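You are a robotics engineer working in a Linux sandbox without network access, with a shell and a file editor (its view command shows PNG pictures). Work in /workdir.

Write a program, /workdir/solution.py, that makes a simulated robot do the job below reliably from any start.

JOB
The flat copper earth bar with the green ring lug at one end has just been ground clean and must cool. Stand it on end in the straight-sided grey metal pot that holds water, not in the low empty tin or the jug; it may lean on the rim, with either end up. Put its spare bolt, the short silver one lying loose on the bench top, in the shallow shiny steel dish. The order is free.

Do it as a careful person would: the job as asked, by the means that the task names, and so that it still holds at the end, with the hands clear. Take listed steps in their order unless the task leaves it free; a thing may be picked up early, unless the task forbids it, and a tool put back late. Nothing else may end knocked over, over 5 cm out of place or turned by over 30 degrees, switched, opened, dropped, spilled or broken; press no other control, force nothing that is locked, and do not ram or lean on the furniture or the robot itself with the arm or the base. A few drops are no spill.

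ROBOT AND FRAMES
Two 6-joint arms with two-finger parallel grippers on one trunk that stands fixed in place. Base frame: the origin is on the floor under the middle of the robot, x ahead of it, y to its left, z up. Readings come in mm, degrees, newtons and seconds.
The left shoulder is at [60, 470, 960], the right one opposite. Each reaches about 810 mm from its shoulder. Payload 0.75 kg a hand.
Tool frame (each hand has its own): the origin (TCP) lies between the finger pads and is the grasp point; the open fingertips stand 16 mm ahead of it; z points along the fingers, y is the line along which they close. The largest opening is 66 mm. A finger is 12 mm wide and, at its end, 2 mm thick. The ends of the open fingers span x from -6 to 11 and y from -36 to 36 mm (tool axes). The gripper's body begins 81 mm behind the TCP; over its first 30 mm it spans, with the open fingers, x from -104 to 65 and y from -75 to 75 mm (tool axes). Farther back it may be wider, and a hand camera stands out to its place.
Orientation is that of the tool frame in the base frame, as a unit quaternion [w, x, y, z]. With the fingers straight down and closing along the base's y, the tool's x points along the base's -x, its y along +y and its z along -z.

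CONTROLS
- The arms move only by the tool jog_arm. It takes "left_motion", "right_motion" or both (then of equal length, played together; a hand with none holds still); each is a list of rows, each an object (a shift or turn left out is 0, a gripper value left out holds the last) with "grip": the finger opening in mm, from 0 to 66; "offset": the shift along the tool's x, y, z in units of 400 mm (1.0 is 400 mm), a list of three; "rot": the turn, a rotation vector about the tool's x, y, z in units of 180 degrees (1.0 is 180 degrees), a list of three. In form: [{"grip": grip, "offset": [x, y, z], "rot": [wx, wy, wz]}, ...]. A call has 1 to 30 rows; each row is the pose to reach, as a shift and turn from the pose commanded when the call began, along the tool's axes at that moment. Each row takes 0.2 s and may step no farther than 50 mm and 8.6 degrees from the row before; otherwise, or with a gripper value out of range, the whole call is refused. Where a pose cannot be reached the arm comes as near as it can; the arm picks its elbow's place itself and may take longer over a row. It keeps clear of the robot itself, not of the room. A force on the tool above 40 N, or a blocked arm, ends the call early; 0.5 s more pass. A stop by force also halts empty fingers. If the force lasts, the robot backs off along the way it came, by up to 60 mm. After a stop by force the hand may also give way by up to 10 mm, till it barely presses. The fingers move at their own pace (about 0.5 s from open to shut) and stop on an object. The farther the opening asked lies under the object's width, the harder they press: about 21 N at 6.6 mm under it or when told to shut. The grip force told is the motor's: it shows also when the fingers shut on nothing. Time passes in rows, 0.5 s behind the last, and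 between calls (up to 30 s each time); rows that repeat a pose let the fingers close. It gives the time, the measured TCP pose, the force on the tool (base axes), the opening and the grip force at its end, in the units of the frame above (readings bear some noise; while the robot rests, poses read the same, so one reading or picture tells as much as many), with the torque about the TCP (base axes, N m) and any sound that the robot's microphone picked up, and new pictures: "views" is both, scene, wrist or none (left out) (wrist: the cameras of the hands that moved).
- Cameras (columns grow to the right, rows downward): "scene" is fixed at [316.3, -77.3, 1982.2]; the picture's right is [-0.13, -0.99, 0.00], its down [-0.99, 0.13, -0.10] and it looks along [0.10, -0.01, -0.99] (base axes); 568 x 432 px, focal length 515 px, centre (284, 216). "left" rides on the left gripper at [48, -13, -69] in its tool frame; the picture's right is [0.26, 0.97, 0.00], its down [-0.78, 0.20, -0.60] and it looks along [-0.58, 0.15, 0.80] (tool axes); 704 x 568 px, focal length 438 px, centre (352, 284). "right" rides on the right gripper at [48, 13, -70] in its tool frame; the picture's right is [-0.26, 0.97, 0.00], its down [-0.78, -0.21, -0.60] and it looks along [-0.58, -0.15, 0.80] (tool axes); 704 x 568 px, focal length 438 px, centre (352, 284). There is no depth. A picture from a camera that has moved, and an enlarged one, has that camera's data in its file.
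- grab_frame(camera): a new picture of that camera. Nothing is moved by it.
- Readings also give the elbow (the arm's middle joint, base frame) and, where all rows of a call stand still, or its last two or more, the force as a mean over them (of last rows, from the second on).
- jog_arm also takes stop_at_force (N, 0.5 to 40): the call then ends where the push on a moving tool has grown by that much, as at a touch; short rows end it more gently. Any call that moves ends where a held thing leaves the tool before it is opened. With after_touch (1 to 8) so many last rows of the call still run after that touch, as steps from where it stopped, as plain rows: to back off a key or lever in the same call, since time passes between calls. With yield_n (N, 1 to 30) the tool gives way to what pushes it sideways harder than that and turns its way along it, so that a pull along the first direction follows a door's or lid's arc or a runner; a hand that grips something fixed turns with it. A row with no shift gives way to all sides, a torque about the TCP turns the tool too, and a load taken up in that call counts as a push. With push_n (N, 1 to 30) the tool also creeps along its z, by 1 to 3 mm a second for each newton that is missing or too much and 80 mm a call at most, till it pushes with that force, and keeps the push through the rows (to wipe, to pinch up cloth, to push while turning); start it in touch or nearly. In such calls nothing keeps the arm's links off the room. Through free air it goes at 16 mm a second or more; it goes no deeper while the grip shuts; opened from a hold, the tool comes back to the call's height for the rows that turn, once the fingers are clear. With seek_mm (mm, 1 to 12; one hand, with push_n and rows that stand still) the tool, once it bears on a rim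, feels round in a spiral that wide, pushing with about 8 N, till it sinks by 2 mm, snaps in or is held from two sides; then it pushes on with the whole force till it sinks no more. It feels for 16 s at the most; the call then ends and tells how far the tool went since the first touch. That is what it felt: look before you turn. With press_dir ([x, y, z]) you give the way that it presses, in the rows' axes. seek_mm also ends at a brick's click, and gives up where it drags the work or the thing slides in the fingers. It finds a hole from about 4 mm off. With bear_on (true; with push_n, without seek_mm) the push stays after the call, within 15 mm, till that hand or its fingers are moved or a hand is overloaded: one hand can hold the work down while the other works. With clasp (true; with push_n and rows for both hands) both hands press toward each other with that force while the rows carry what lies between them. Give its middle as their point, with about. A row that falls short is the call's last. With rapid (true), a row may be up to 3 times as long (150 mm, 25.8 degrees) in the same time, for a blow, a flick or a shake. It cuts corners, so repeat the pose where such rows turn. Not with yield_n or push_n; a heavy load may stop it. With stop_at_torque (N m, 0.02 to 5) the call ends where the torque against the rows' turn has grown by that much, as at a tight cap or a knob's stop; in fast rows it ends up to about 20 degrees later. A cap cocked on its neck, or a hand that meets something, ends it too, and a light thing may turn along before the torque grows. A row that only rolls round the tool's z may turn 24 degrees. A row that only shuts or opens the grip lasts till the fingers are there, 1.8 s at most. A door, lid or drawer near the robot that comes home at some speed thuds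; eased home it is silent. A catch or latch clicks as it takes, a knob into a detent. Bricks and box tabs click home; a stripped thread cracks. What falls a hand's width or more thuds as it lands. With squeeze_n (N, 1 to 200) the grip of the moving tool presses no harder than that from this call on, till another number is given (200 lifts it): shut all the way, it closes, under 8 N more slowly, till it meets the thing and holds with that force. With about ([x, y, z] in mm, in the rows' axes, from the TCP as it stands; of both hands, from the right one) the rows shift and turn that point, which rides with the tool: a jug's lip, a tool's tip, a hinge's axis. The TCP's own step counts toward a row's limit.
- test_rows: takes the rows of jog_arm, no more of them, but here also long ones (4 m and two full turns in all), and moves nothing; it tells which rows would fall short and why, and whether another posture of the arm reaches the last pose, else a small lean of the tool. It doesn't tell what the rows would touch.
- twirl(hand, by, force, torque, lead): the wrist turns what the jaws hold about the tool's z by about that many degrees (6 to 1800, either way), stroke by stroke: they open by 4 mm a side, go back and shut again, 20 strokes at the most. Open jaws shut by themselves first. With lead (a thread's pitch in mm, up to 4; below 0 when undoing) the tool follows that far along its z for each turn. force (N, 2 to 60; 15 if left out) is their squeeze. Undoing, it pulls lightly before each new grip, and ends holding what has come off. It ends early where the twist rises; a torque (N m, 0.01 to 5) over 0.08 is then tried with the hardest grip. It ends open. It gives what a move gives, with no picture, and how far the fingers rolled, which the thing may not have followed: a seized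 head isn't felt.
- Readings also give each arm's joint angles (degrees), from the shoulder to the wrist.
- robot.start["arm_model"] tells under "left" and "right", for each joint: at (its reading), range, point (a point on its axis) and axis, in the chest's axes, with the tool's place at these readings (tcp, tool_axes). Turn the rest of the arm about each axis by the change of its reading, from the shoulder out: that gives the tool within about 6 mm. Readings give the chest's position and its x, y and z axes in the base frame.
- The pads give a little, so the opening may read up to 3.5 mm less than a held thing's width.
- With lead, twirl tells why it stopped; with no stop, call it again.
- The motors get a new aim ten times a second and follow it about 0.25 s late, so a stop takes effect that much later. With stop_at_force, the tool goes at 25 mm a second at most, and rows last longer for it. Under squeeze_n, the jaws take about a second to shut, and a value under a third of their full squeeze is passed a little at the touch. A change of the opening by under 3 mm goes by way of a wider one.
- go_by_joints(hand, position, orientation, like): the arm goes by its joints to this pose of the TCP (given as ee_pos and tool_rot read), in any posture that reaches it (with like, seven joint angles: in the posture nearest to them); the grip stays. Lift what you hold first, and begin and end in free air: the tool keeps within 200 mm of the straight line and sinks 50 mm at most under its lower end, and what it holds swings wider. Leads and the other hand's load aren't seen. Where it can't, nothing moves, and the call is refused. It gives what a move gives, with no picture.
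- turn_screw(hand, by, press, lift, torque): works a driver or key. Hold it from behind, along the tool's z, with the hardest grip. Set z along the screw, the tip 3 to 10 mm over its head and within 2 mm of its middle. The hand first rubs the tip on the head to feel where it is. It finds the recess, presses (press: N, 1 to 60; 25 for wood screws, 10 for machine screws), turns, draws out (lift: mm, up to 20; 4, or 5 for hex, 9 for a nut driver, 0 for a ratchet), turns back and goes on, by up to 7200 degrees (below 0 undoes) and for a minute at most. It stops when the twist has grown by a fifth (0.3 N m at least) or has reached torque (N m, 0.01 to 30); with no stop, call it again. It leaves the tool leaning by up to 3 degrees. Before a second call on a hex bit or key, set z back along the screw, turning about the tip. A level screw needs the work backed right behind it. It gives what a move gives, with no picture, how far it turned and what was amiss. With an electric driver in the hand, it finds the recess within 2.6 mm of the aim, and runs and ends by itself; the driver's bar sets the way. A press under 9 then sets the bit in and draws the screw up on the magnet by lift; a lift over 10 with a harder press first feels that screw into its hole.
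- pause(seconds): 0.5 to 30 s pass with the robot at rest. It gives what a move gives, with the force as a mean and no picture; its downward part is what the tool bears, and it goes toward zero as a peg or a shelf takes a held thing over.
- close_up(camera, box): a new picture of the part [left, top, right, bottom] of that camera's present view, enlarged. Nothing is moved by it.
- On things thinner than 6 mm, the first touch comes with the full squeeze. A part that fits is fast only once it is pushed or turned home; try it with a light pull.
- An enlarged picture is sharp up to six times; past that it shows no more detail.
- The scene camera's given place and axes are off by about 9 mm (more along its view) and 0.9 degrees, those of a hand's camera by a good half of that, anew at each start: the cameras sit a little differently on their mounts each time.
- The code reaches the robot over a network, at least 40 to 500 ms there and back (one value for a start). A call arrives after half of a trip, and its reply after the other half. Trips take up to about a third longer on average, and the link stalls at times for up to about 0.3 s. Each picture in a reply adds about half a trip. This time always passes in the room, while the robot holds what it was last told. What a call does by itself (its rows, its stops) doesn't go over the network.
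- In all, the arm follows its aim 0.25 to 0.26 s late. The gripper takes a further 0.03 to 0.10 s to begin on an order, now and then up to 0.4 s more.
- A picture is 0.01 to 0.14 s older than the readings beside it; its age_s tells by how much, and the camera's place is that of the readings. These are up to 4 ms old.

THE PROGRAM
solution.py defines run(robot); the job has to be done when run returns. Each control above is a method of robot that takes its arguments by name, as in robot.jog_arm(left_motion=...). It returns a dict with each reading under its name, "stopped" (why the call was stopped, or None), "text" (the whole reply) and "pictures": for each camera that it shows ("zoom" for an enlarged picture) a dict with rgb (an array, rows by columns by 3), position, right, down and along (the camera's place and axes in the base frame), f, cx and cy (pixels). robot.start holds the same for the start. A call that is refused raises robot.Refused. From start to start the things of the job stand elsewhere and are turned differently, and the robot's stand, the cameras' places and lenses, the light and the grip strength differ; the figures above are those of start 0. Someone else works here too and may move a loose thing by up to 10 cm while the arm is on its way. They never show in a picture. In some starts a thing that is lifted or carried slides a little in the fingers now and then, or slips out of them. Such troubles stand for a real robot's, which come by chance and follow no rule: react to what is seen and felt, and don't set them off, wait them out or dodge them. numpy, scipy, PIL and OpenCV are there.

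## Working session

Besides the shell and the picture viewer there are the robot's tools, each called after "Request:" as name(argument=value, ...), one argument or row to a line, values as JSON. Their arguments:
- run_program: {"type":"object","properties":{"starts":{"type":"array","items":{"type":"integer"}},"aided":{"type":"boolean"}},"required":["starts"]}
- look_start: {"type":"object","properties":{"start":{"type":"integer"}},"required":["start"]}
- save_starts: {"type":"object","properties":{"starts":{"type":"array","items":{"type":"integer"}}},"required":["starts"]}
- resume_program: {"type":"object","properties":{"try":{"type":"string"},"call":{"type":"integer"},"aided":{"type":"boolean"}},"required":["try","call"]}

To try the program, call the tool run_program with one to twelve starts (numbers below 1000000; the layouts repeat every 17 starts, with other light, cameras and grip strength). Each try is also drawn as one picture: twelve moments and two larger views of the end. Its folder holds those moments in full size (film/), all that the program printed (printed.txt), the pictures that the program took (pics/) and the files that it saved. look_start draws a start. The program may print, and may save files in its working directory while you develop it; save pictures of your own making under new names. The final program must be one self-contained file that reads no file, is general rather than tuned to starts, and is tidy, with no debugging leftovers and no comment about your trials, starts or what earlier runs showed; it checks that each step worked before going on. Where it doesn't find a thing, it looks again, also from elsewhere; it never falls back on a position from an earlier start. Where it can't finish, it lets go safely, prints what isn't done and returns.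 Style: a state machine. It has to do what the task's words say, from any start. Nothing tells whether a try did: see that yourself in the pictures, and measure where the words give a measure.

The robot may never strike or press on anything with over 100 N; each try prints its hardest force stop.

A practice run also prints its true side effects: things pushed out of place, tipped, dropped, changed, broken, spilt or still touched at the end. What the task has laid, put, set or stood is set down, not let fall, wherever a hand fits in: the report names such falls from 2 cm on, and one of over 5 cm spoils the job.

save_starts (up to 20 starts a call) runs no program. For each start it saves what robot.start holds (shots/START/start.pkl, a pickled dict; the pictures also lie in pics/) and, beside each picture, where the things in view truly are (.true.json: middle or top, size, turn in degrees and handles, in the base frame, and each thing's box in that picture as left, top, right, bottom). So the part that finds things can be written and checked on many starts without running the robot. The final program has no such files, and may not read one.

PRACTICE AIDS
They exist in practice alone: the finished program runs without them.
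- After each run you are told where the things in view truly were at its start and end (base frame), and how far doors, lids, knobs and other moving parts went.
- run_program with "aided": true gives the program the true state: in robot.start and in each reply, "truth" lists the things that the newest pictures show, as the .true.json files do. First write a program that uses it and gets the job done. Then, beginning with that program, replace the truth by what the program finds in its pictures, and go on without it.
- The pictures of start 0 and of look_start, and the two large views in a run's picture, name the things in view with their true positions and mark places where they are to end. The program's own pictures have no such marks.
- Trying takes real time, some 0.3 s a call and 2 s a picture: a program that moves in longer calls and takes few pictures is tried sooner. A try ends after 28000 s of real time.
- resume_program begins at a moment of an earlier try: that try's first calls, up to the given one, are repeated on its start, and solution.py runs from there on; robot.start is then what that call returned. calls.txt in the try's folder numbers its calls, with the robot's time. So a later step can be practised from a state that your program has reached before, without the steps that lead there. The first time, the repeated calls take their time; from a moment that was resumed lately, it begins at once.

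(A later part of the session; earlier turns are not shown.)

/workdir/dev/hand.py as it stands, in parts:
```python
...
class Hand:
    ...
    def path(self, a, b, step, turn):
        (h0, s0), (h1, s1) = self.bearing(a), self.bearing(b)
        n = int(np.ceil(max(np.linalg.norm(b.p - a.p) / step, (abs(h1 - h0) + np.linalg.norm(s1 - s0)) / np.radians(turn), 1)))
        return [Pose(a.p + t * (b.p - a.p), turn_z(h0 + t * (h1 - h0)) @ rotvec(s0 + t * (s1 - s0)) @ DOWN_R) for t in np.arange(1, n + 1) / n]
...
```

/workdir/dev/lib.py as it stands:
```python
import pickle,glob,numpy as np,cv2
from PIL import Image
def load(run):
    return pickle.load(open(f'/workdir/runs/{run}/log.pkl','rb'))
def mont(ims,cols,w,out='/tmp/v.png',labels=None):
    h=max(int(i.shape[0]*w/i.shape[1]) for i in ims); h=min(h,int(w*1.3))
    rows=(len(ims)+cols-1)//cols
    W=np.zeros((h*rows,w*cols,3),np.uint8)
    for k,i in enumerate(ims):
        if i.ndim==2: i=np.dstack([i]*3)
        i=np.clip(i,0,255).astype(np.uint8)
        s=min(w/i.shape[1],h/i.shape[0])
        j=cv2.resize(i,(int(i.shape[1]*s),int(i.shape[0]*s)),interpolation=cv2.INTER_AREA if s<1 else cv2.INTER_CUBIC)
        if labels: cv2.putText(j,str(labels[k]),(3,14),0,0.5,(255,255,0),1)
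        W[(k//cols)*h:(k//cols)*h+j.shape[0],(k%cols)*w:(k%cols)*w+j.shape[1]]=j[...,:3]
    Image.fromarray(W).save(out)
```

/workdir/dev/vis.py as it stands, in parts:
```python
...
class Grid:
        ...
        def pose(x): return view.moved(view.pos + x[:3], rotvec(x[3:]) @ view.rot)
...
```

```bash
mkdir -p /workdir/src; cd /workdir/src; cat > a_geom.py <<'E'
"""Stand the copper earth bar in the quench pot and put its spare bolt in the steel dish.

The fixed camera's picture of the bench is the map. Each picture of a hand camera is matched to the
wood grain of that map, which tells where the fingers truly are. Lengths are in mm, angles in radians.
"""
from collections import namedtuple
from itertools import product

import cv2
import numpy as np
from scipy.ndimage import map_coordinates
from scipy.optimize import least_squares, minimize
from scipy.signal import fftconvolve
from scipy.spatial.transform import Rotation

Pose = namedtuple("Pose", "p R")
Thing = namedtuple("Thing", "centre yaw score")
Vessel = namedtuple("Vessel", "radius height floor circles")

BENCH_Z = 860.0
WORK_AREA = (np.array([270.0, -600.0]), np.array([720.0, 600.0]))
POT = Vessel(47.5, 100, 3, circles=((45.3, 99, 1.0), (43, 62, 0.3)))
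DISH = Vessel(75, 42, 6, circles=((73.5, 40, 1.0), (62, 14, 1.0)))
BAR_LENGTH, BAR_WIDTH, RING_RADIUS = 172.0, 18.0, 12.5
BOLT_LENGTH, BOLT_WIDTH = 55.0, 10.0

UP = np.array([0.0, 0.0, 1.0])
FINGERS_DOWN = np.diag([-1.0, 1.0, -1.0])
DEG = np.pi / 180


# ---------------------------------------------------------------- geometry

def rotation(vector):
    return Rotation.from_rotvec(vector).as_matrix()


def rotation_vector(matrix):
    return Rotation.from_matrix(matrix).as_rotvec()


def wrap(angle):
    return (angle + np.pi) % (2 * np.pi) - np.pi


def along(yaw):
    return np.array([np.cos(yaw), np.sin(yaw), 0.0])


def azimuth(vector):
    return np.arctan2(vector[1], vector[0])


def apart(a, b):
    """Level distance between two points."""
    return np.hypot(a[0] - b[0], a[1] - b[1])


def raised(pose, height):
    return Pose(pose.p + height * UP, pose.R)


def tool_axes(heading, tilt):
    """Tool with its -x side toward the heading and its fingers tilted from straight down toward it."""
    return rotation(heading * UP) @ rotation([0, -tilt, 0]) @ FINGERS_DOWN


def placed(shape, x, y, yaw):
    """Points of a flat shape, turned by yaw and moved to (x, y)."""
    c, s = np.cos(yaw), np.sin(yaw)
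    return np.stack([x + c * shape[..., 0] - s * shape[..., 1], y + s * shape[..., 0] + c * shape[..., 1]], -1)


def climb(score, start, steps):
    """The nearest peak of a score, and its height."""
    start, steps = np.asarray(start, float), np.asarray(steps, float)
    simplex = np.vstack([np.zeros(len(start)), np.eye(len(start))])
    best = minimize(lambda d: -score(start + d * steps), simplex[0], method="Nelder-Mead",
                    options={"initial_simplex": simplex, "xatol": 0.03, "fatol": 1e-4})
    return start + best.x * steps, -best.fun


E
cat > b_view.py <<'E'
# ---------------------------------------------------------------- pictures

def blur(image, sigma):
    if sigma < 6:
        return cv2.GaussianBlur(image, (0, 0), sigma)
    size = image.shape[1::-1]
    small = cv2.resize(image, [max(int(3 * s / sigma), 2) for s in size], interpolation=cv2.INTER_AREA)
    return cv2.resize(cv2.GaussianBlur(small, (0, 0), 3), size)


def disc(radius):
    return cv2.getStructuringElement(cv2.MORPH_ELLIPSE, (2 * int(radius) + 1,) * 2)


def sample(image, pixels):
    return map_coordinates(image, [pixels[..., 1], pixels[..., 0]], order=1, mode="nearest")


class Grid:
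    """A level raster over a part of the bench."""

    def __init__(self, low, high, step):
        self.low, self.step = np.array(low[:2], float), step
        self.shape = tuple(np.ceil((np.array(high[:2]) - self.low) / step).astype(int)[::-1])

    def points(self, z):
        rows, cols = np.indices(self.shape)
        return np.dstack([self.low[0] + cols * self.step, self.low[1] + rows * self.step, np.full(self.shape, z)])

    def to_xy(self, pixels):
        return self.low + np.asarray(pixels, float) * self.step

    def to_pixels(self, xy):
        return (np.asarray(xy, float)[..., :2] - self.low) / self.step

    def offsets(self, radius):
        """The x and y offsets of the cells of a filter kernel."""
        n = int(radius / self.step) + 1
        return np.mgrid[-n:n + 1, -n:n + 1][::-1] * self.step

    def peaks(self, score, spacing, most):
        score = score.astype(np.float32)
        rows, cols = np.nonzero((score >= cv2.dilate(score, disc(spacing / self.step))) & (score > 0))
        order = np.argsort(-score[rows, cols])[:most]
        return [(self.to_xy([cols[i], rows[i]]), float(score[rows[i], cols[i]])) for i in order]


class View:
    """A picture with the place of its camera."""

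    def __init__(self, picture):
        self.rgb = np.ascontiguousarray(picture["rgb"][..., :3])
        self.size = np.array(self.rgb.shape[1::-1])
        self.f = float(picture["f"])
        self.centre = np.array([picture["cx"], picture["cy"]], float) - 0.5
        u, _, vt = np.linalg.svd(np.column_stack([picture["right"], picture["down"], picture["along"]]))
        self.p, self.R = np.array(picture["position"], float), u @ vt
        red = blur(self.rgb[..., 0], 1.0)
        dark = cv2.morphologyEx((red < 0.42 * np.percentile(red, 85)).astype(np.uint8), cv2.MORPH_OPEN, disc(5))
        self.lit = 1.0 - cv2.dilate(dark, disc(4)).astype(np.float32)

    def moved(self, p, R):
        other = object.__new__(View)
        other.__dict__.update(self.__dict__, p=p, R=R)
        return other

    def project(self, points):
        local = (np.asarray(points, float) - self.p) @ self.R
        return self.centre + self.f * local[..., :2] / np.maximum(local[..., 2:], 1e-3)

    def shows(self, pixels):
        return np.all((pixels >= 0) & (pixels <= self.size - 1), -1)

    def on_level(self, pixels, z):
        flat = (np.asarray(pixels, float) - self.centre) / self.f
        rays = np.concatenate([flat, np.ones_like(flat[..., :1])], -1) @ self.R.T
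        return self.p + rays * (z - self.p[2]) / np.minimum(rays[..., 2:], -1e-3)

    def flatten(self, grid, z):
        """The logarithms of the colours as they lie on level z, where they are seen, and where well lit."""
        points = grid.points(z)
        pixels = self.project(points).astype(np.float32)
        seen = self.shows(pixels)
        shrink = grid.step * self.f / np.linalg.norm(points[seen].mean(0) - self.p) if seen.any() else 1
        image = blur(self.rgb, 0.4 * shrink) if shrink > 1.2 else self.rgb
        rgb, lit = (cv2.remap(part, pixels, None, cv2.INTER_LINEAR, borderMode=cv2.BORDER_REPLICATE)
                    for part in (image, self.lit))
        return np.log(rgb.astype(np.float32) + 10), seen, seen & (lit > 0.9)


def tints(logs):
    """Red over green, and green over blue."""
    return np.dstack([logs[..., 0] - logs[..., 1], logs[..., 1] - logs[..., 2]])


def wood_tint(tint):
    """The commonest of the warm tints in a list."""
    if len(tint) < 10:
        return np.zeros(2, np.float32)
    warmth = tint.sum(1)
    low, high = np.percentile(warmth, [55, 85])
    wood = np.median(tint[(warmth >= low) & (warmth <= high)], 0)
    for _ in range(3):
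        wood = np.average(tint, 0, np.exp(-((tint - wood) ** 2).sum(1) / 0.05 ** 2) + 1e-9)
    return wood.astype(np.float32)


class Top:
    """A view laid flat on one level, its colours told as differences from the wood around."""

    def __init__(self, view, grid, z):
        self.grid = grid
        logs, self.seen, self.lit = view.flatten(grid, z)
        tint, light = tints(logs), logs.mean(2)
        tint -= wood_tint(tint[::3, ::3][self.lit[::3, ::3]])
        weight = (np.maximum(np.exp(-(tint ** 2).sum(2) / 0.08 ** 2) - 0.15, 0) * self.lit).astype(np.float32)
        share = blur(weight, 35 / grid.step)
        tint -= blur(tint * weight[..., None], 35 / grid.step) / (share[..., None] + 0.03)
        self.red, self.yellow = tint[..., 0] * self.seen, tint[..., 1] * self.seen
        self.bright = (light - blur(light * weight, 35 / grid.step) / (share + 1e-6)) * (share > 0.01)
        self.steel = np.clip(np.minimum(-1.3 * self.red, -self.yellow) / 0.09, 0, 1)

    def at(self, image, xy):
        return sample(image, self.grid.to_pixels(xy))

    def mean(self, image, where):
        return cv2.filter2D(image.astype(np.float32), -1, (where / where.sum()).astype(np.float32))

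    def ring_mean(self, image, inner, outer):
        radius = np.hypot(*self.grid.offsets(outer))
        return self.mean(image, (radius >= inner) & (radius <= outer))


# ---------------------------------------------------------------- matching a hand's picture to the map

def grain(view, grid, coarse):
    """The wood's pattern on the bench top, freed of light and shade, and where it is valid."""
    logs, _, lit = view.flatten(grid, BENCH_Z)
    valid = lit.astype(np.float32)

    def smooth(image, mm):
        return cv2.GaussianBlur(image * valid, (0, 0), mm / grid.step) / (
            cv2.GaussianBlur(valid, (0, 0), mm / grid.step) + 1e-4)

    level = logs.mean(2)
    band = (smooth(level, grid.step) - smooth(level, coarse)) * valid
    return np.tanh(band / np.sqrt(smooth(band * band, 1.5 * coarse) + 1e-4) / 1.5), valid


def match_patches(seen, seen_valid, known, known_valid, half, reach):
    """Pairs of cells (seen column, row, known column, row) around which two patterns agree."""
    def vertex(before, best, after):
        return 0.5 * (after - before) / max(2 * best - before - after, 1e-6)

    known = cv2.copyMakeBorder(known, reach, reach, reach, reach, cv2.BORDER_CONSTANT)
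    stride = max(int(np.sqrt(seen_valid.sum() / 300)), int(0.4 * half))
    pairs = []
    for r, c in product(*(range(half, n - half, stride) for n in seen.shape)):
        box = np.s_[r - half:r + half + 1, c - half:c + half + 1]
        if seen_valid[box].mean() < 0.75 or known_valid[box].mean() < 0.3:
            continue
        area = known[r - half:r + half + 2 * reach + 1, c - half:c + half + 2 * reach + 1]
        score = cv2.matchTemplate(area, seen[box], cv2.TM_CCOEFF_NORMED)
        _, best, _, (x, y) = cv2.minMaxLoc(score)
        if best > 0.4 and 0 < x < 2 * reach and 0 < y < 2 * reach:
            pairs.append([c, r, c + x - reach + vertex(*score[y, x - 1:x + 2]),
                          r + y - reach + vertex(*score[y - 1:y + 2, x])])
    return np.array(pairs).reshape(-1, 4)


def footprint(view):
    """Corners of the part of the bench top that the view shows clearly and from near by."""
    rows, cols = np.nonzero(view.lit[::8, ::8])
    points = view.on_level(np.c_[cols, rows] * 8, BENCH_Z)[:, :2]
    height = view.p[2] - BENCH_Z
    points = points[np.linalg.norm(points - view.p[:2], axis=1) < min(2.5 * height + 40, height + 170)]
    return (points.min(0), points.max(0)) if len(points) > 100 else None


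def register(guess, bench_map, doubt):
    """The view with its camera moved to where its wood grain fits the map, or None if it fits nowhere."""
    scale = np.clip((guess.p[2] - BENCH_Z) / 200, 0.5, 1.3)
    stages = scale * np.array([[2.5, 14, 32, doubt, 6], [1.5, 9, 24, 12, 2.5], [1.0, 6, 18, 5, 1.0]])
    view, change = guess, np.zeros(6)

    def shifted(x):
        return guess.moved(guess.p + x[:3], rotation(x[3:]) @ guess.R)

    for step, coarse, half, reach, tolerance in stages:
        box = footprint(view)
        if box is None:
            return None
        grid = Grid(box[0] - reach, box[1] + reach, step)
        known, known_valid = np.zeros((2, *grid.shape), np.float32)
        for part in bench_map:
            pattern, valid = grain(part, grid, coarse)
            known, known_valid = np.where(valid > 0, pattern, known), np.maximum(known_valid, valid)
        pairs = match_patches(*grain(view, grid, coarse), known, known_valid, int(half / step), int(reach / step))
        if len(pairs) < 15:
            return None
        here, there = grid.to_xy(pairs[:, :2]), grid.to_xy(pairs[:, 2:])
        pixels = view.project(np.c_[here, np.full(len(here), BENCH_Z)])
        good = cv2.estimateAffinePartial2D(here, there, ransacReprojThreshold=1.5 * tolerance + 1)[1].ravel() > 0

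        def misses(x):
            return shifted(x).on_level(pixels, BENCH_Z)[:, :2] - there

        for _ in range(3):
            change = least_squares(lambda x: np.r_[misses(x)[good].ravel() * 2 / tolerance, x[:3] / 20, x[3:] / 0.06],
                                   change, loss="cauchy", x_scale=[1] * 3 + [0.005] * 3).x
            good = np.linalg.norm(misses(change), axis=1) < 1.5 * tolerance
        if good.sum() < 15:
            return None
        view = shifted(change)
    register.info = (len(good), int(good.sum()))  #DEV
    return view if good.mean() > 0.55 else None


def finger_outline(opening):
    """Short pieces of the fingers' outline as the hand camera sees it, in the tool frame."""
    pieces = []
    for side in (-1, 1):
        corners = np.array([[14.2, 13.2, -10], [9.0, 1.8, 16], [9.0, -0.5, 16], [-0.7, -0.5, 16], [-10.6, 2.3, -12]])
        corners[:, 1] = side * (corners[:, 1] + opening / 2)
        for edge, count in ((0, 14), (2, 8), (3, 14)):
            a, b = (corners[edge], corners[edge + 1])[::-side]
            t = np.linspace(0.1, 0.9, count)[:, None]
            pieces.append(np.stack([a + t * (b - a), a + (t + 0.01) * (b - a)], 1))
    return np.concatenate(pieces)


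def fit_mount(view, opening):
    """How far a camera (given in the tool frame) sits off its stated place, and how well the fingers fit."""
    outline = finger_outline(opening)
    red = view.rgb[..., 0].astype(np.float32) + 10

    def contrast(shifts, image, gap):
        pixels = view.project(outline[None] - np.atleast_2d(shifts)[:, None, None])
        ahead = pixels[:, :, 1] - pixels[:, :, 0]
        normal = ahead[..., ::-1] * [1, -1] / np.linalg.norm(ahead, axis=-1, keepdims=True)
        outer, inner = (sample(image, pixels[:, :, 0] + g * normal) for g in (gap, -gap))
        return (np.clip(outer - inner, -0.5, 1.0) - np.clip(inner - 4.6, 0, 1)).mean(1)

    steps = np.arange(-15, 15.1, 1.5)
    shifts = np.array(list(product(steps, steps, np.arange(-15, 19, 3.0))))
    soft, sharp = np.log(blur(red, 2)), blur(red, 0.8) / 100 + 3.5
    shift = shifts[contrast(shifts, soft, 5).argmax()]
    shift, _ = climb(lambda x: contrast(x, soft, 2.5)[0], shift, [1, 1, 1])
    shift, _ = climb(lambda x: contrast(x, sharp, 1.0)[0], shift, [1, 1, 1])
    return shift, contrast(shift, blur(np.log(red), 1), 3)[0]


E
cat > c_find.py <<'E'
# ---------------------------------------------------------------- finding the things

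def best_of(things, least):
    best = max(things, key=lambda thing: thing.score, default=None)
    return best if best and best.score >= least else None


def circle_score(view, grid, radius, z):
    """For each centre, how well the edges on level z follow a circle of that radius (1 at the most)."""
    logs, seen, _ = view.flatten(grid, z)
    layers = blur(np.dstack([logs.mean(2), 1.5 * (logs[..., 0] - logs[..., 2])]), 0.8)
    gy, gx = np.gradient(layers, grid.step, axis=(0, 1))
    field = ((gx + 1j * gy) ** 2).sum(2) / ((gx ** 2 + gy ** 2).sum(2) + 0.03 ** 2) * seen
    dx, dy = grid.offsets(radius + 5)
    weight = np.exp(-0.5 * ((np.hypot(dx, dy) - radius) / max(1.5, grid.step)) ** 2)
    return fftconvolve(field, weight * np.exp(-2j * np.arctan2(dy, dx)) / weight.sum(), "same").real


def find_vessel(vessel, view, low, high, step, least=0.36):
    """A round steel vessel whose rim, and water line or floor, have the right sizes and heights."""
    grid = Grid(low - vessel.radius, high + vessel.radius, step)
    top = Top(view, grid, BENCH_Z + vessel.height)
    score = np.average([circle_score(view, grid, r, BENCH_Z + z) for r, z, _ in vessel.circles], 0,
                       [weight for _, _, weight in vessel.circles])
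    score *= 0.5 + 0.5 * top.ring_mean(np.minimum(1.5 * top.steel, 1), 0, 0.85 * vessel.radius)
    return best_of([Thing(np.r_[xy, BENCH_Z], 0.0, s) for xy, s in grid.peaks(score, 20, 1)], least)


def find_pot(view, low, high, step):
    return find_vessel(POT, view, low, high, step)


def find_dish(view, low, high, step):
    return find_vessel(DISH, view, low, high, step, 0.3)


def outline(*sides):
    """Points and outward normals along straight sides, each given as (from, to, normal, points)."""
    points = np.concatenate([np.linspace(a, b, n) for a, b, _, n in sides])
    return points, np.concatenate([np.tile(normal, (n, 1)) for _, _, normal, n in sides]).astype(float)


BOLT_OUTLINE = outline(((-25, 5), (18, 5), (0, 1), 15), ((-25, -5), (18, -5), (0, -1), 15),
                       ((-27.5, -2), (-27.5, 2), (-1, 0), 2), ((27.5, -6), (27.5, 6), (1, 0), 4),
                       ((23, 8.5), (26, 8.5), (0, 1), 2), ((23, -8.5), (26, -8.5), (0, -1), 2))
BAR_OUTLINE = outline(((-84, 9), (58, 9), (0, 1), 25), ((-84, -9), (58, -9), (0, -1), 25),
                      ((-86, -6), (-86, 6), (-1, 0), 6), ((86, -3), (86, 3), (1, 0), 3),
                      ((71, 12.5), (76, 12.5), (0, 1), 3), ((71, -12.5), (76, -12.5), (0, -1), 3))


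def fit_bolt(top, place):
    """The bolt's outline moved from a rough place (x, y, yaw toward the head) onto the edges of the steel."""
    points, normals = BOLT_OUTLINE

    def contrast(x):
        inner, outer = (top.at(top.steel, placed(points + gap * normals, *x)) for gap in (-2.5, 2.5))
        return (inner - outer).mean()

    place, score = climb(contrast, place, [1.5, 1.5, 0.06])
    return Thing(np.r_[place[:2], BENCH_Z], place[2], score)


def find_bolt(view, low, high, step):
    """A short steel rod with a head and with bare wood round it."""
    top = Top(view, Grid(low - 45, high + 45, step), BENCH_Z + 8)
    not_wood = np.clip((np.hypot(top.red, top.yellow) - 0.03) / 0.09, 0, 1)
    offsets = np.dstack(top.grid.offsets(41))
    yaws, scores = np.arange(0, 180, 12) * DEG, []
    for yaw in yaws:
        u, v = np.abs(placed(offsets, 0, 0, -yaw)).transpose(2, 0, 1)
        body = ((u < 26) & (v < 4.5)) * (1 + (u > 16))
        around = ((u < 28) & (v > 10) & (v < 16)) + 2 * ((u > 32) & (u < 41) & (v < 6))
        scores.append(top.mean(top.steel, body) - 1.1 * top.mean(not_wood, around))
    scores, found = np.array(scores), []
    for xy, alone in top.grid.peaks(scores.max(0), 20, 4):
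        col, row = top.grid.to_pixels(xy).round().astype(int)
        for turn in (0, np.pi):
            bolt = fit_bolt(top, np.r_[xy, yaws[scores[:, row, col].argmax()] + turn])
            found.append(bolt._replace(score=(2 * bolt.score + alone) / 3))
    find_bolt.all = sorted(round(f.score, 2) for f in found)[::-1]  #DEV
    return best_of(found, 0.6)


def fit_bar(top, place):
    """The bar's outline moved from a rough place (x, y, yaw toward the ring) onto the edges near it."""
    points, normals = BAR_OUTLINE
    lit = top.lit.astype(np.float32)

    def contrast(x, gap):
        inner, outer = (placed(points + g * normals, *x) for g in (-gap, gap))
        steps = [weight * (top.at(layer, inner) - top.at(layer, outer))
                 for layer, weight in ((top.red, 1), (top.yellow, 0.7), (top.bright, 0.3))]
        shown = top.at(lit, inner) * top.at(lit, outer)
        return (np.tanh(np.linalg.norm(steps, axis=0) / 0.15) * shown), shown

    for gap in (3, max(1.5, 0.8 * top.grid.step)):
        place, _ = climb(lambda x: contrast(x, gap)[0].mean(), place, [1.5, 1.5, 0.015])
    edges, shown = contrast(place, 2.5)
    return Thing(np.r_[place[:2], BENCH_Z], place[2], edges.sum() / max(shown.sum(), 0.3 * len(shown)))


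def find_bar(view, low, high, step):
    """A green ring with a copper strip running from it."""
    top = Top(view, Grid(low - 100, high + 100, step), BENCH_Z + 4)
    green = np.clip(np.minimum(top.yellow, 0) - top.red, -0.1, 0.5) * top.lit
    ringness = top.ring_mean(green, 6, 12) - top.ring_mean(np.maximum(green, 0), 15, 21)
    copper = 0.3 * np.minimum(np.abs(top.red), 0.2) + 0.7 * np.clip(top.red, 0, 0.2)
    strip = np.dstack(np.meshgrid(np.arange(-156, -14, 4.0), [-15, -5, 0, 5, 15]))
    yaws, found = np.arange(0, 360, 1.0) * DEG, []
    for ring, score in top.grid.peaks(ringness, 15, 4):
        values = top.at(copper, placed(strip, *ring, yaws[:, None, None]))
        contrast = (values[:, 1:4].mean(1) - values[:, [0, 4]].max(1)).mean(1)
        best = contrast.argmax()
        if score > 0.08 and contrast[best] > 0.015:
            middle = ring - (BAR_LENGTH / 2 - RING_RADIUS) * along(yaws[best])[:2]
            bar = fit_bar(top, np.r_[middle, yaws[best]])
            found.append(bar._replace(score=bar.score * min(score / 0.16, 1)))
    find_bar.all = sorted(round(f.score, 2) for f in found)[::-1]  #DEV
    return best_of(found, 0.45)


E
cd ../dev; cat > env.py <<'E'
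import sys,glob,json,time,pickle
sys.path.insert(0,'/workdir/dev')
from lib import *
exec(''.join(open(f).read() for f in sorted(glob.glob('/workdir/src/[a-y]_*.py'))))
np.set_printoptions(precision=1,suppress=True,linewidth=170)
LAY=pickle.load(open('/workdir/dev/layouts.pkl','rb'))
NAMES=dict(bar='copper earth bar',pot='quench pot',dish='steel parts dish',bolt='bolt')
def show(f,t):
    if f is None: return 'NONE'
    return '%s %.0f s=%.2f'%(f.centre[:2]-t['centre'][:2],(np.degrees(f.yaw)-t['yaw']+180)%360-180,f.score)
E
cat > t_all.py <<'E'
from env import *
views=[(s,View(pickle.load(open(f'../shots/{s}/start.pkl','rb'))['pictures']['scene'])) for s in range(17)]
views+=[(s,View([r for t,r in load(f'008_start{s}') if t=='scene'][0]['pictures']['scene'])) for s in range(17,26)]
for s,sc in views:
    T=LAY[s%17];t0=time.time()
    r={k:globals()['find_'+k](sc,*WORK_AREA,1.8) for k in NAMES}
    print(s,*[k+' '+show(r[k],T[NAMES[k]]) for k in r],find_bolt.all[2:3],find_bar.all[1:2],round(time.time()-t0,1))
E
python3 t_all.py
```

```text
0 bar [-8.5  1. ] -0 s=0.67 pot [-9.3 -1.5] -179 s=0.71 dish [-8.4 -1. ] -133 s=0.59 bolt [-7.7  0. ] 180 s=0.88 [np.float64(0.66)] [] 6.0
1 bar [  1.8 -21.4] 0 s=0.66 pot [  4.3 -24.9] 164 s=0.61 dish [  3.8 -25.4] 27 s=0.47 bolt [  3.8 -31.7] 177 s=0.72 [np.float64(0.45)] [] 4.2
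2 bar [ 7.  -1.7] 0 s=0.71 pot [4.7 0.1] 175 s=0.70 dish [9.4 1. ] 37 s=0.60 bolt [12.5  5.8] -178 s=0.82 [np.float64(0.51)] [] 2.9
3 bar [ 2.2 14.6] -1 s=0.63 pot [-1.5  8.3] 115 s=0.63 dish [0.8 3.4] -167 s=0.63 bolt [-4.1 -1.2] 179 s=0.85 [np.float64(0.57)] [] 2.6
4 bar [-11.4   2.8] -1 s=0.62 pot NONE dish [-14.2  15.2] -176 s=0.60 bolt [-15.6  19.7] 179 s=0.81 [np.float64(0.55)] [] 2.8
5 bar [6.3 1.8] -0 s=0.73 pot [-0.7 -1.5] 6 s=0.65 dish [ 0.  -4.4] -95 s=0.61 bolt [-2.3 -6.7] 178 s=0.87 [np.float64(0.39)] [] 3.2
6 bar [11.2  0.3] -0 s=0.71 pot [10.7 -4.9] 6 s=0.71 dish [13.  -6.8] -119 s=0.39 bolt [ 11.8 -10.9] 180 s=0.86 [np.float64(0.49)] [] 3.6
7 bar [-20.7 -12.9] 0 s=0.70 pot [-16.3 -14.5] 161 s=0.74 dish [-16.2 -14. ] 177 s=0.64 bolt [-13.7 -13.6] 180 s=0.89 [np.float64(0.56)] [] 3.7
8 bar [-16.9   8.2] 0 s=0.53 pot [-12.9   2.5] -55 s=0.39 dish [-12.2   5. ] -59 s=0.48 bolt [-10.5   2. ] -180 s=0.83 [np.float64(0.48)] [] 3.1
9 bar [ 3.9 10.4] -1 s=0.71 pot [3.5 6.1] -86 s=0.66 dish [3.  4.8] -156 s=0.59 bolt [1.4 4.6] -180 s=0.80 [np.float64(0.44)] [] 3.1
10 bar [-3.7  7.6] 0 s=0.64 pot [-2.1  5.5] -23 s=0.40 dish [-3.6  0.6] 64 s=0.57 bolt [-4.3  3.2] -179 s=0.74 [np.float64(0.49)] [] 3.3
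11 bar [-7.1 -6.1] -0 s=0.56 pot [-7.1 -4.7] -89 s=0.64 dish [-3.8 -5.6] 127 s=0.65 bolt [-2.7 -3. ] -179 s=0.82 [np.float64(0.48)] [] 3.2
12 bar [6.9 9.2] -0 s=0.71 pot [4.7 5.5] -82 s=0.69 dish [ 5.8 10.6] 34 s=0.68 bolt [ 6.4 13.6] -179 s=0.89 [np.float64(0.49)] [] 2.8
13 bar [ -1.9 -39.1] -1 s=0.59 pot [ -1.7 -30.5] -3 s=0.75 dish [ -2.6 -27.8] -79 s=0.78 bolt [ -2.5 -25.4] 180 s=0.83 [np.float64(0.41)] [] 2.5
14 bar [ 8.2 -8.5] -1 s=0.65 pot [ 3.9 -8.3] -129 s=0.64 dish [ 1.6 -4.6] -4 s=0.64 bolt [-0.9 -3.8] 178 s=0.82 [np.float64(0.5)] [] 2.5
15 bar [10.3 11.5] -0 s=0.65 pot [11.1 10.9] -146 s=0.64 dish [12.6 18.4] -81 s=0.64 bolt [16.7 25.9] 180 s=0.85 [np.float64(0.53)] [] 2.6
16 bar [-11.6  -7.5] -0 s=0.69 pot [-12.9  -8.3] 176 s=0.58 dish [-10.  -9.] -177 s=0.59 bolt [-9.9 -8.1] -180 s=0.78 [np.float64(0.48)] [] 2.5
17 bar [ 1.2 -7. ] -1 s=0.69 pot [ 1.5 -8.7] -179 s=0.61 dish [-1.2 -8.2] -133 s=0.60 bolt [-1.3 -6.3] -179 s=0.70 [np.float64(0.46)] [] 2.8
18 bar [  5.9 -10.3] 2 s=0.74 pot [  7.9 -10.5] 164 s=0.68 dish [ 12.8 -12.8] 27 s=0.64 bolt [ 15.6 -13.7] -180 s=0.85 [np.float64(0.42)] [] 2.6
19 bar [2.4 1.8] 0 s=0.65 pot [1.1 0.1] 175 s=0.71 dish [ 2.2 -2.6] 37 s=0.62 bolt [ 3.3 -3.5] -179 s=0.84 [np.float64(0.43)] [] 3.6
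20 bar [ -7.8 -13.2] -1 s=0.61 pot [-10.5  -9.7] 115 s=0.70 dish [-13.6  -9.2] -167 s=0.65 bolt [-15.   -3.5] -180 s=0.72 [np.float64(0.4)] [] 2.8
21 bar [ 2.9 31.8] -1 s=0.65 pot [-1.1 27.5] 86 s=0.68 dish [-3.4 27.8] -176 s=0.63 bolt [-3.5 29.6] 178 s=0.82 [np.float64(0.4)] [] 2.5
22 bar [-13.3  10.5] 0 s=0.59 pot [-11.5  12.9] 6 s=0.63 dish [-14.4  15.4] -95 s=0.48 bolt [-14.   18.3] 180 s=0.63 [np.float64(0.43)] [] 2.2
23 bar [-12.5 -16.6] -0 s=0.64 pot [ -9.1 -10.3] 6 s=0.65 dish [-12.2 -19.4] -119 s=0.58 bolt [ -9.4 -19. ] 179 s=0.79 [np.float64(0.49)] [] 2.4
24 bar [-8.9  2.5] -1 s=0.75 pot [-9.1  3.5] 161 s=0.64 dish [-9.   2.2] 177 s=0.65 bolt [-9.8  2.6] 179 s=0.86 [np.float64(0.76)] [] 2.3
25 bar [ 22.6 -43.4] -1 s=0.54 pot [ 19.5 -37.1] -55 s=0.62 dish [ 20.2 -36.4] -59 s=0.56 bolt [ 23.1 -37.9] 179 s=0.78 [np.float64(0.73)] [] 2.6
```

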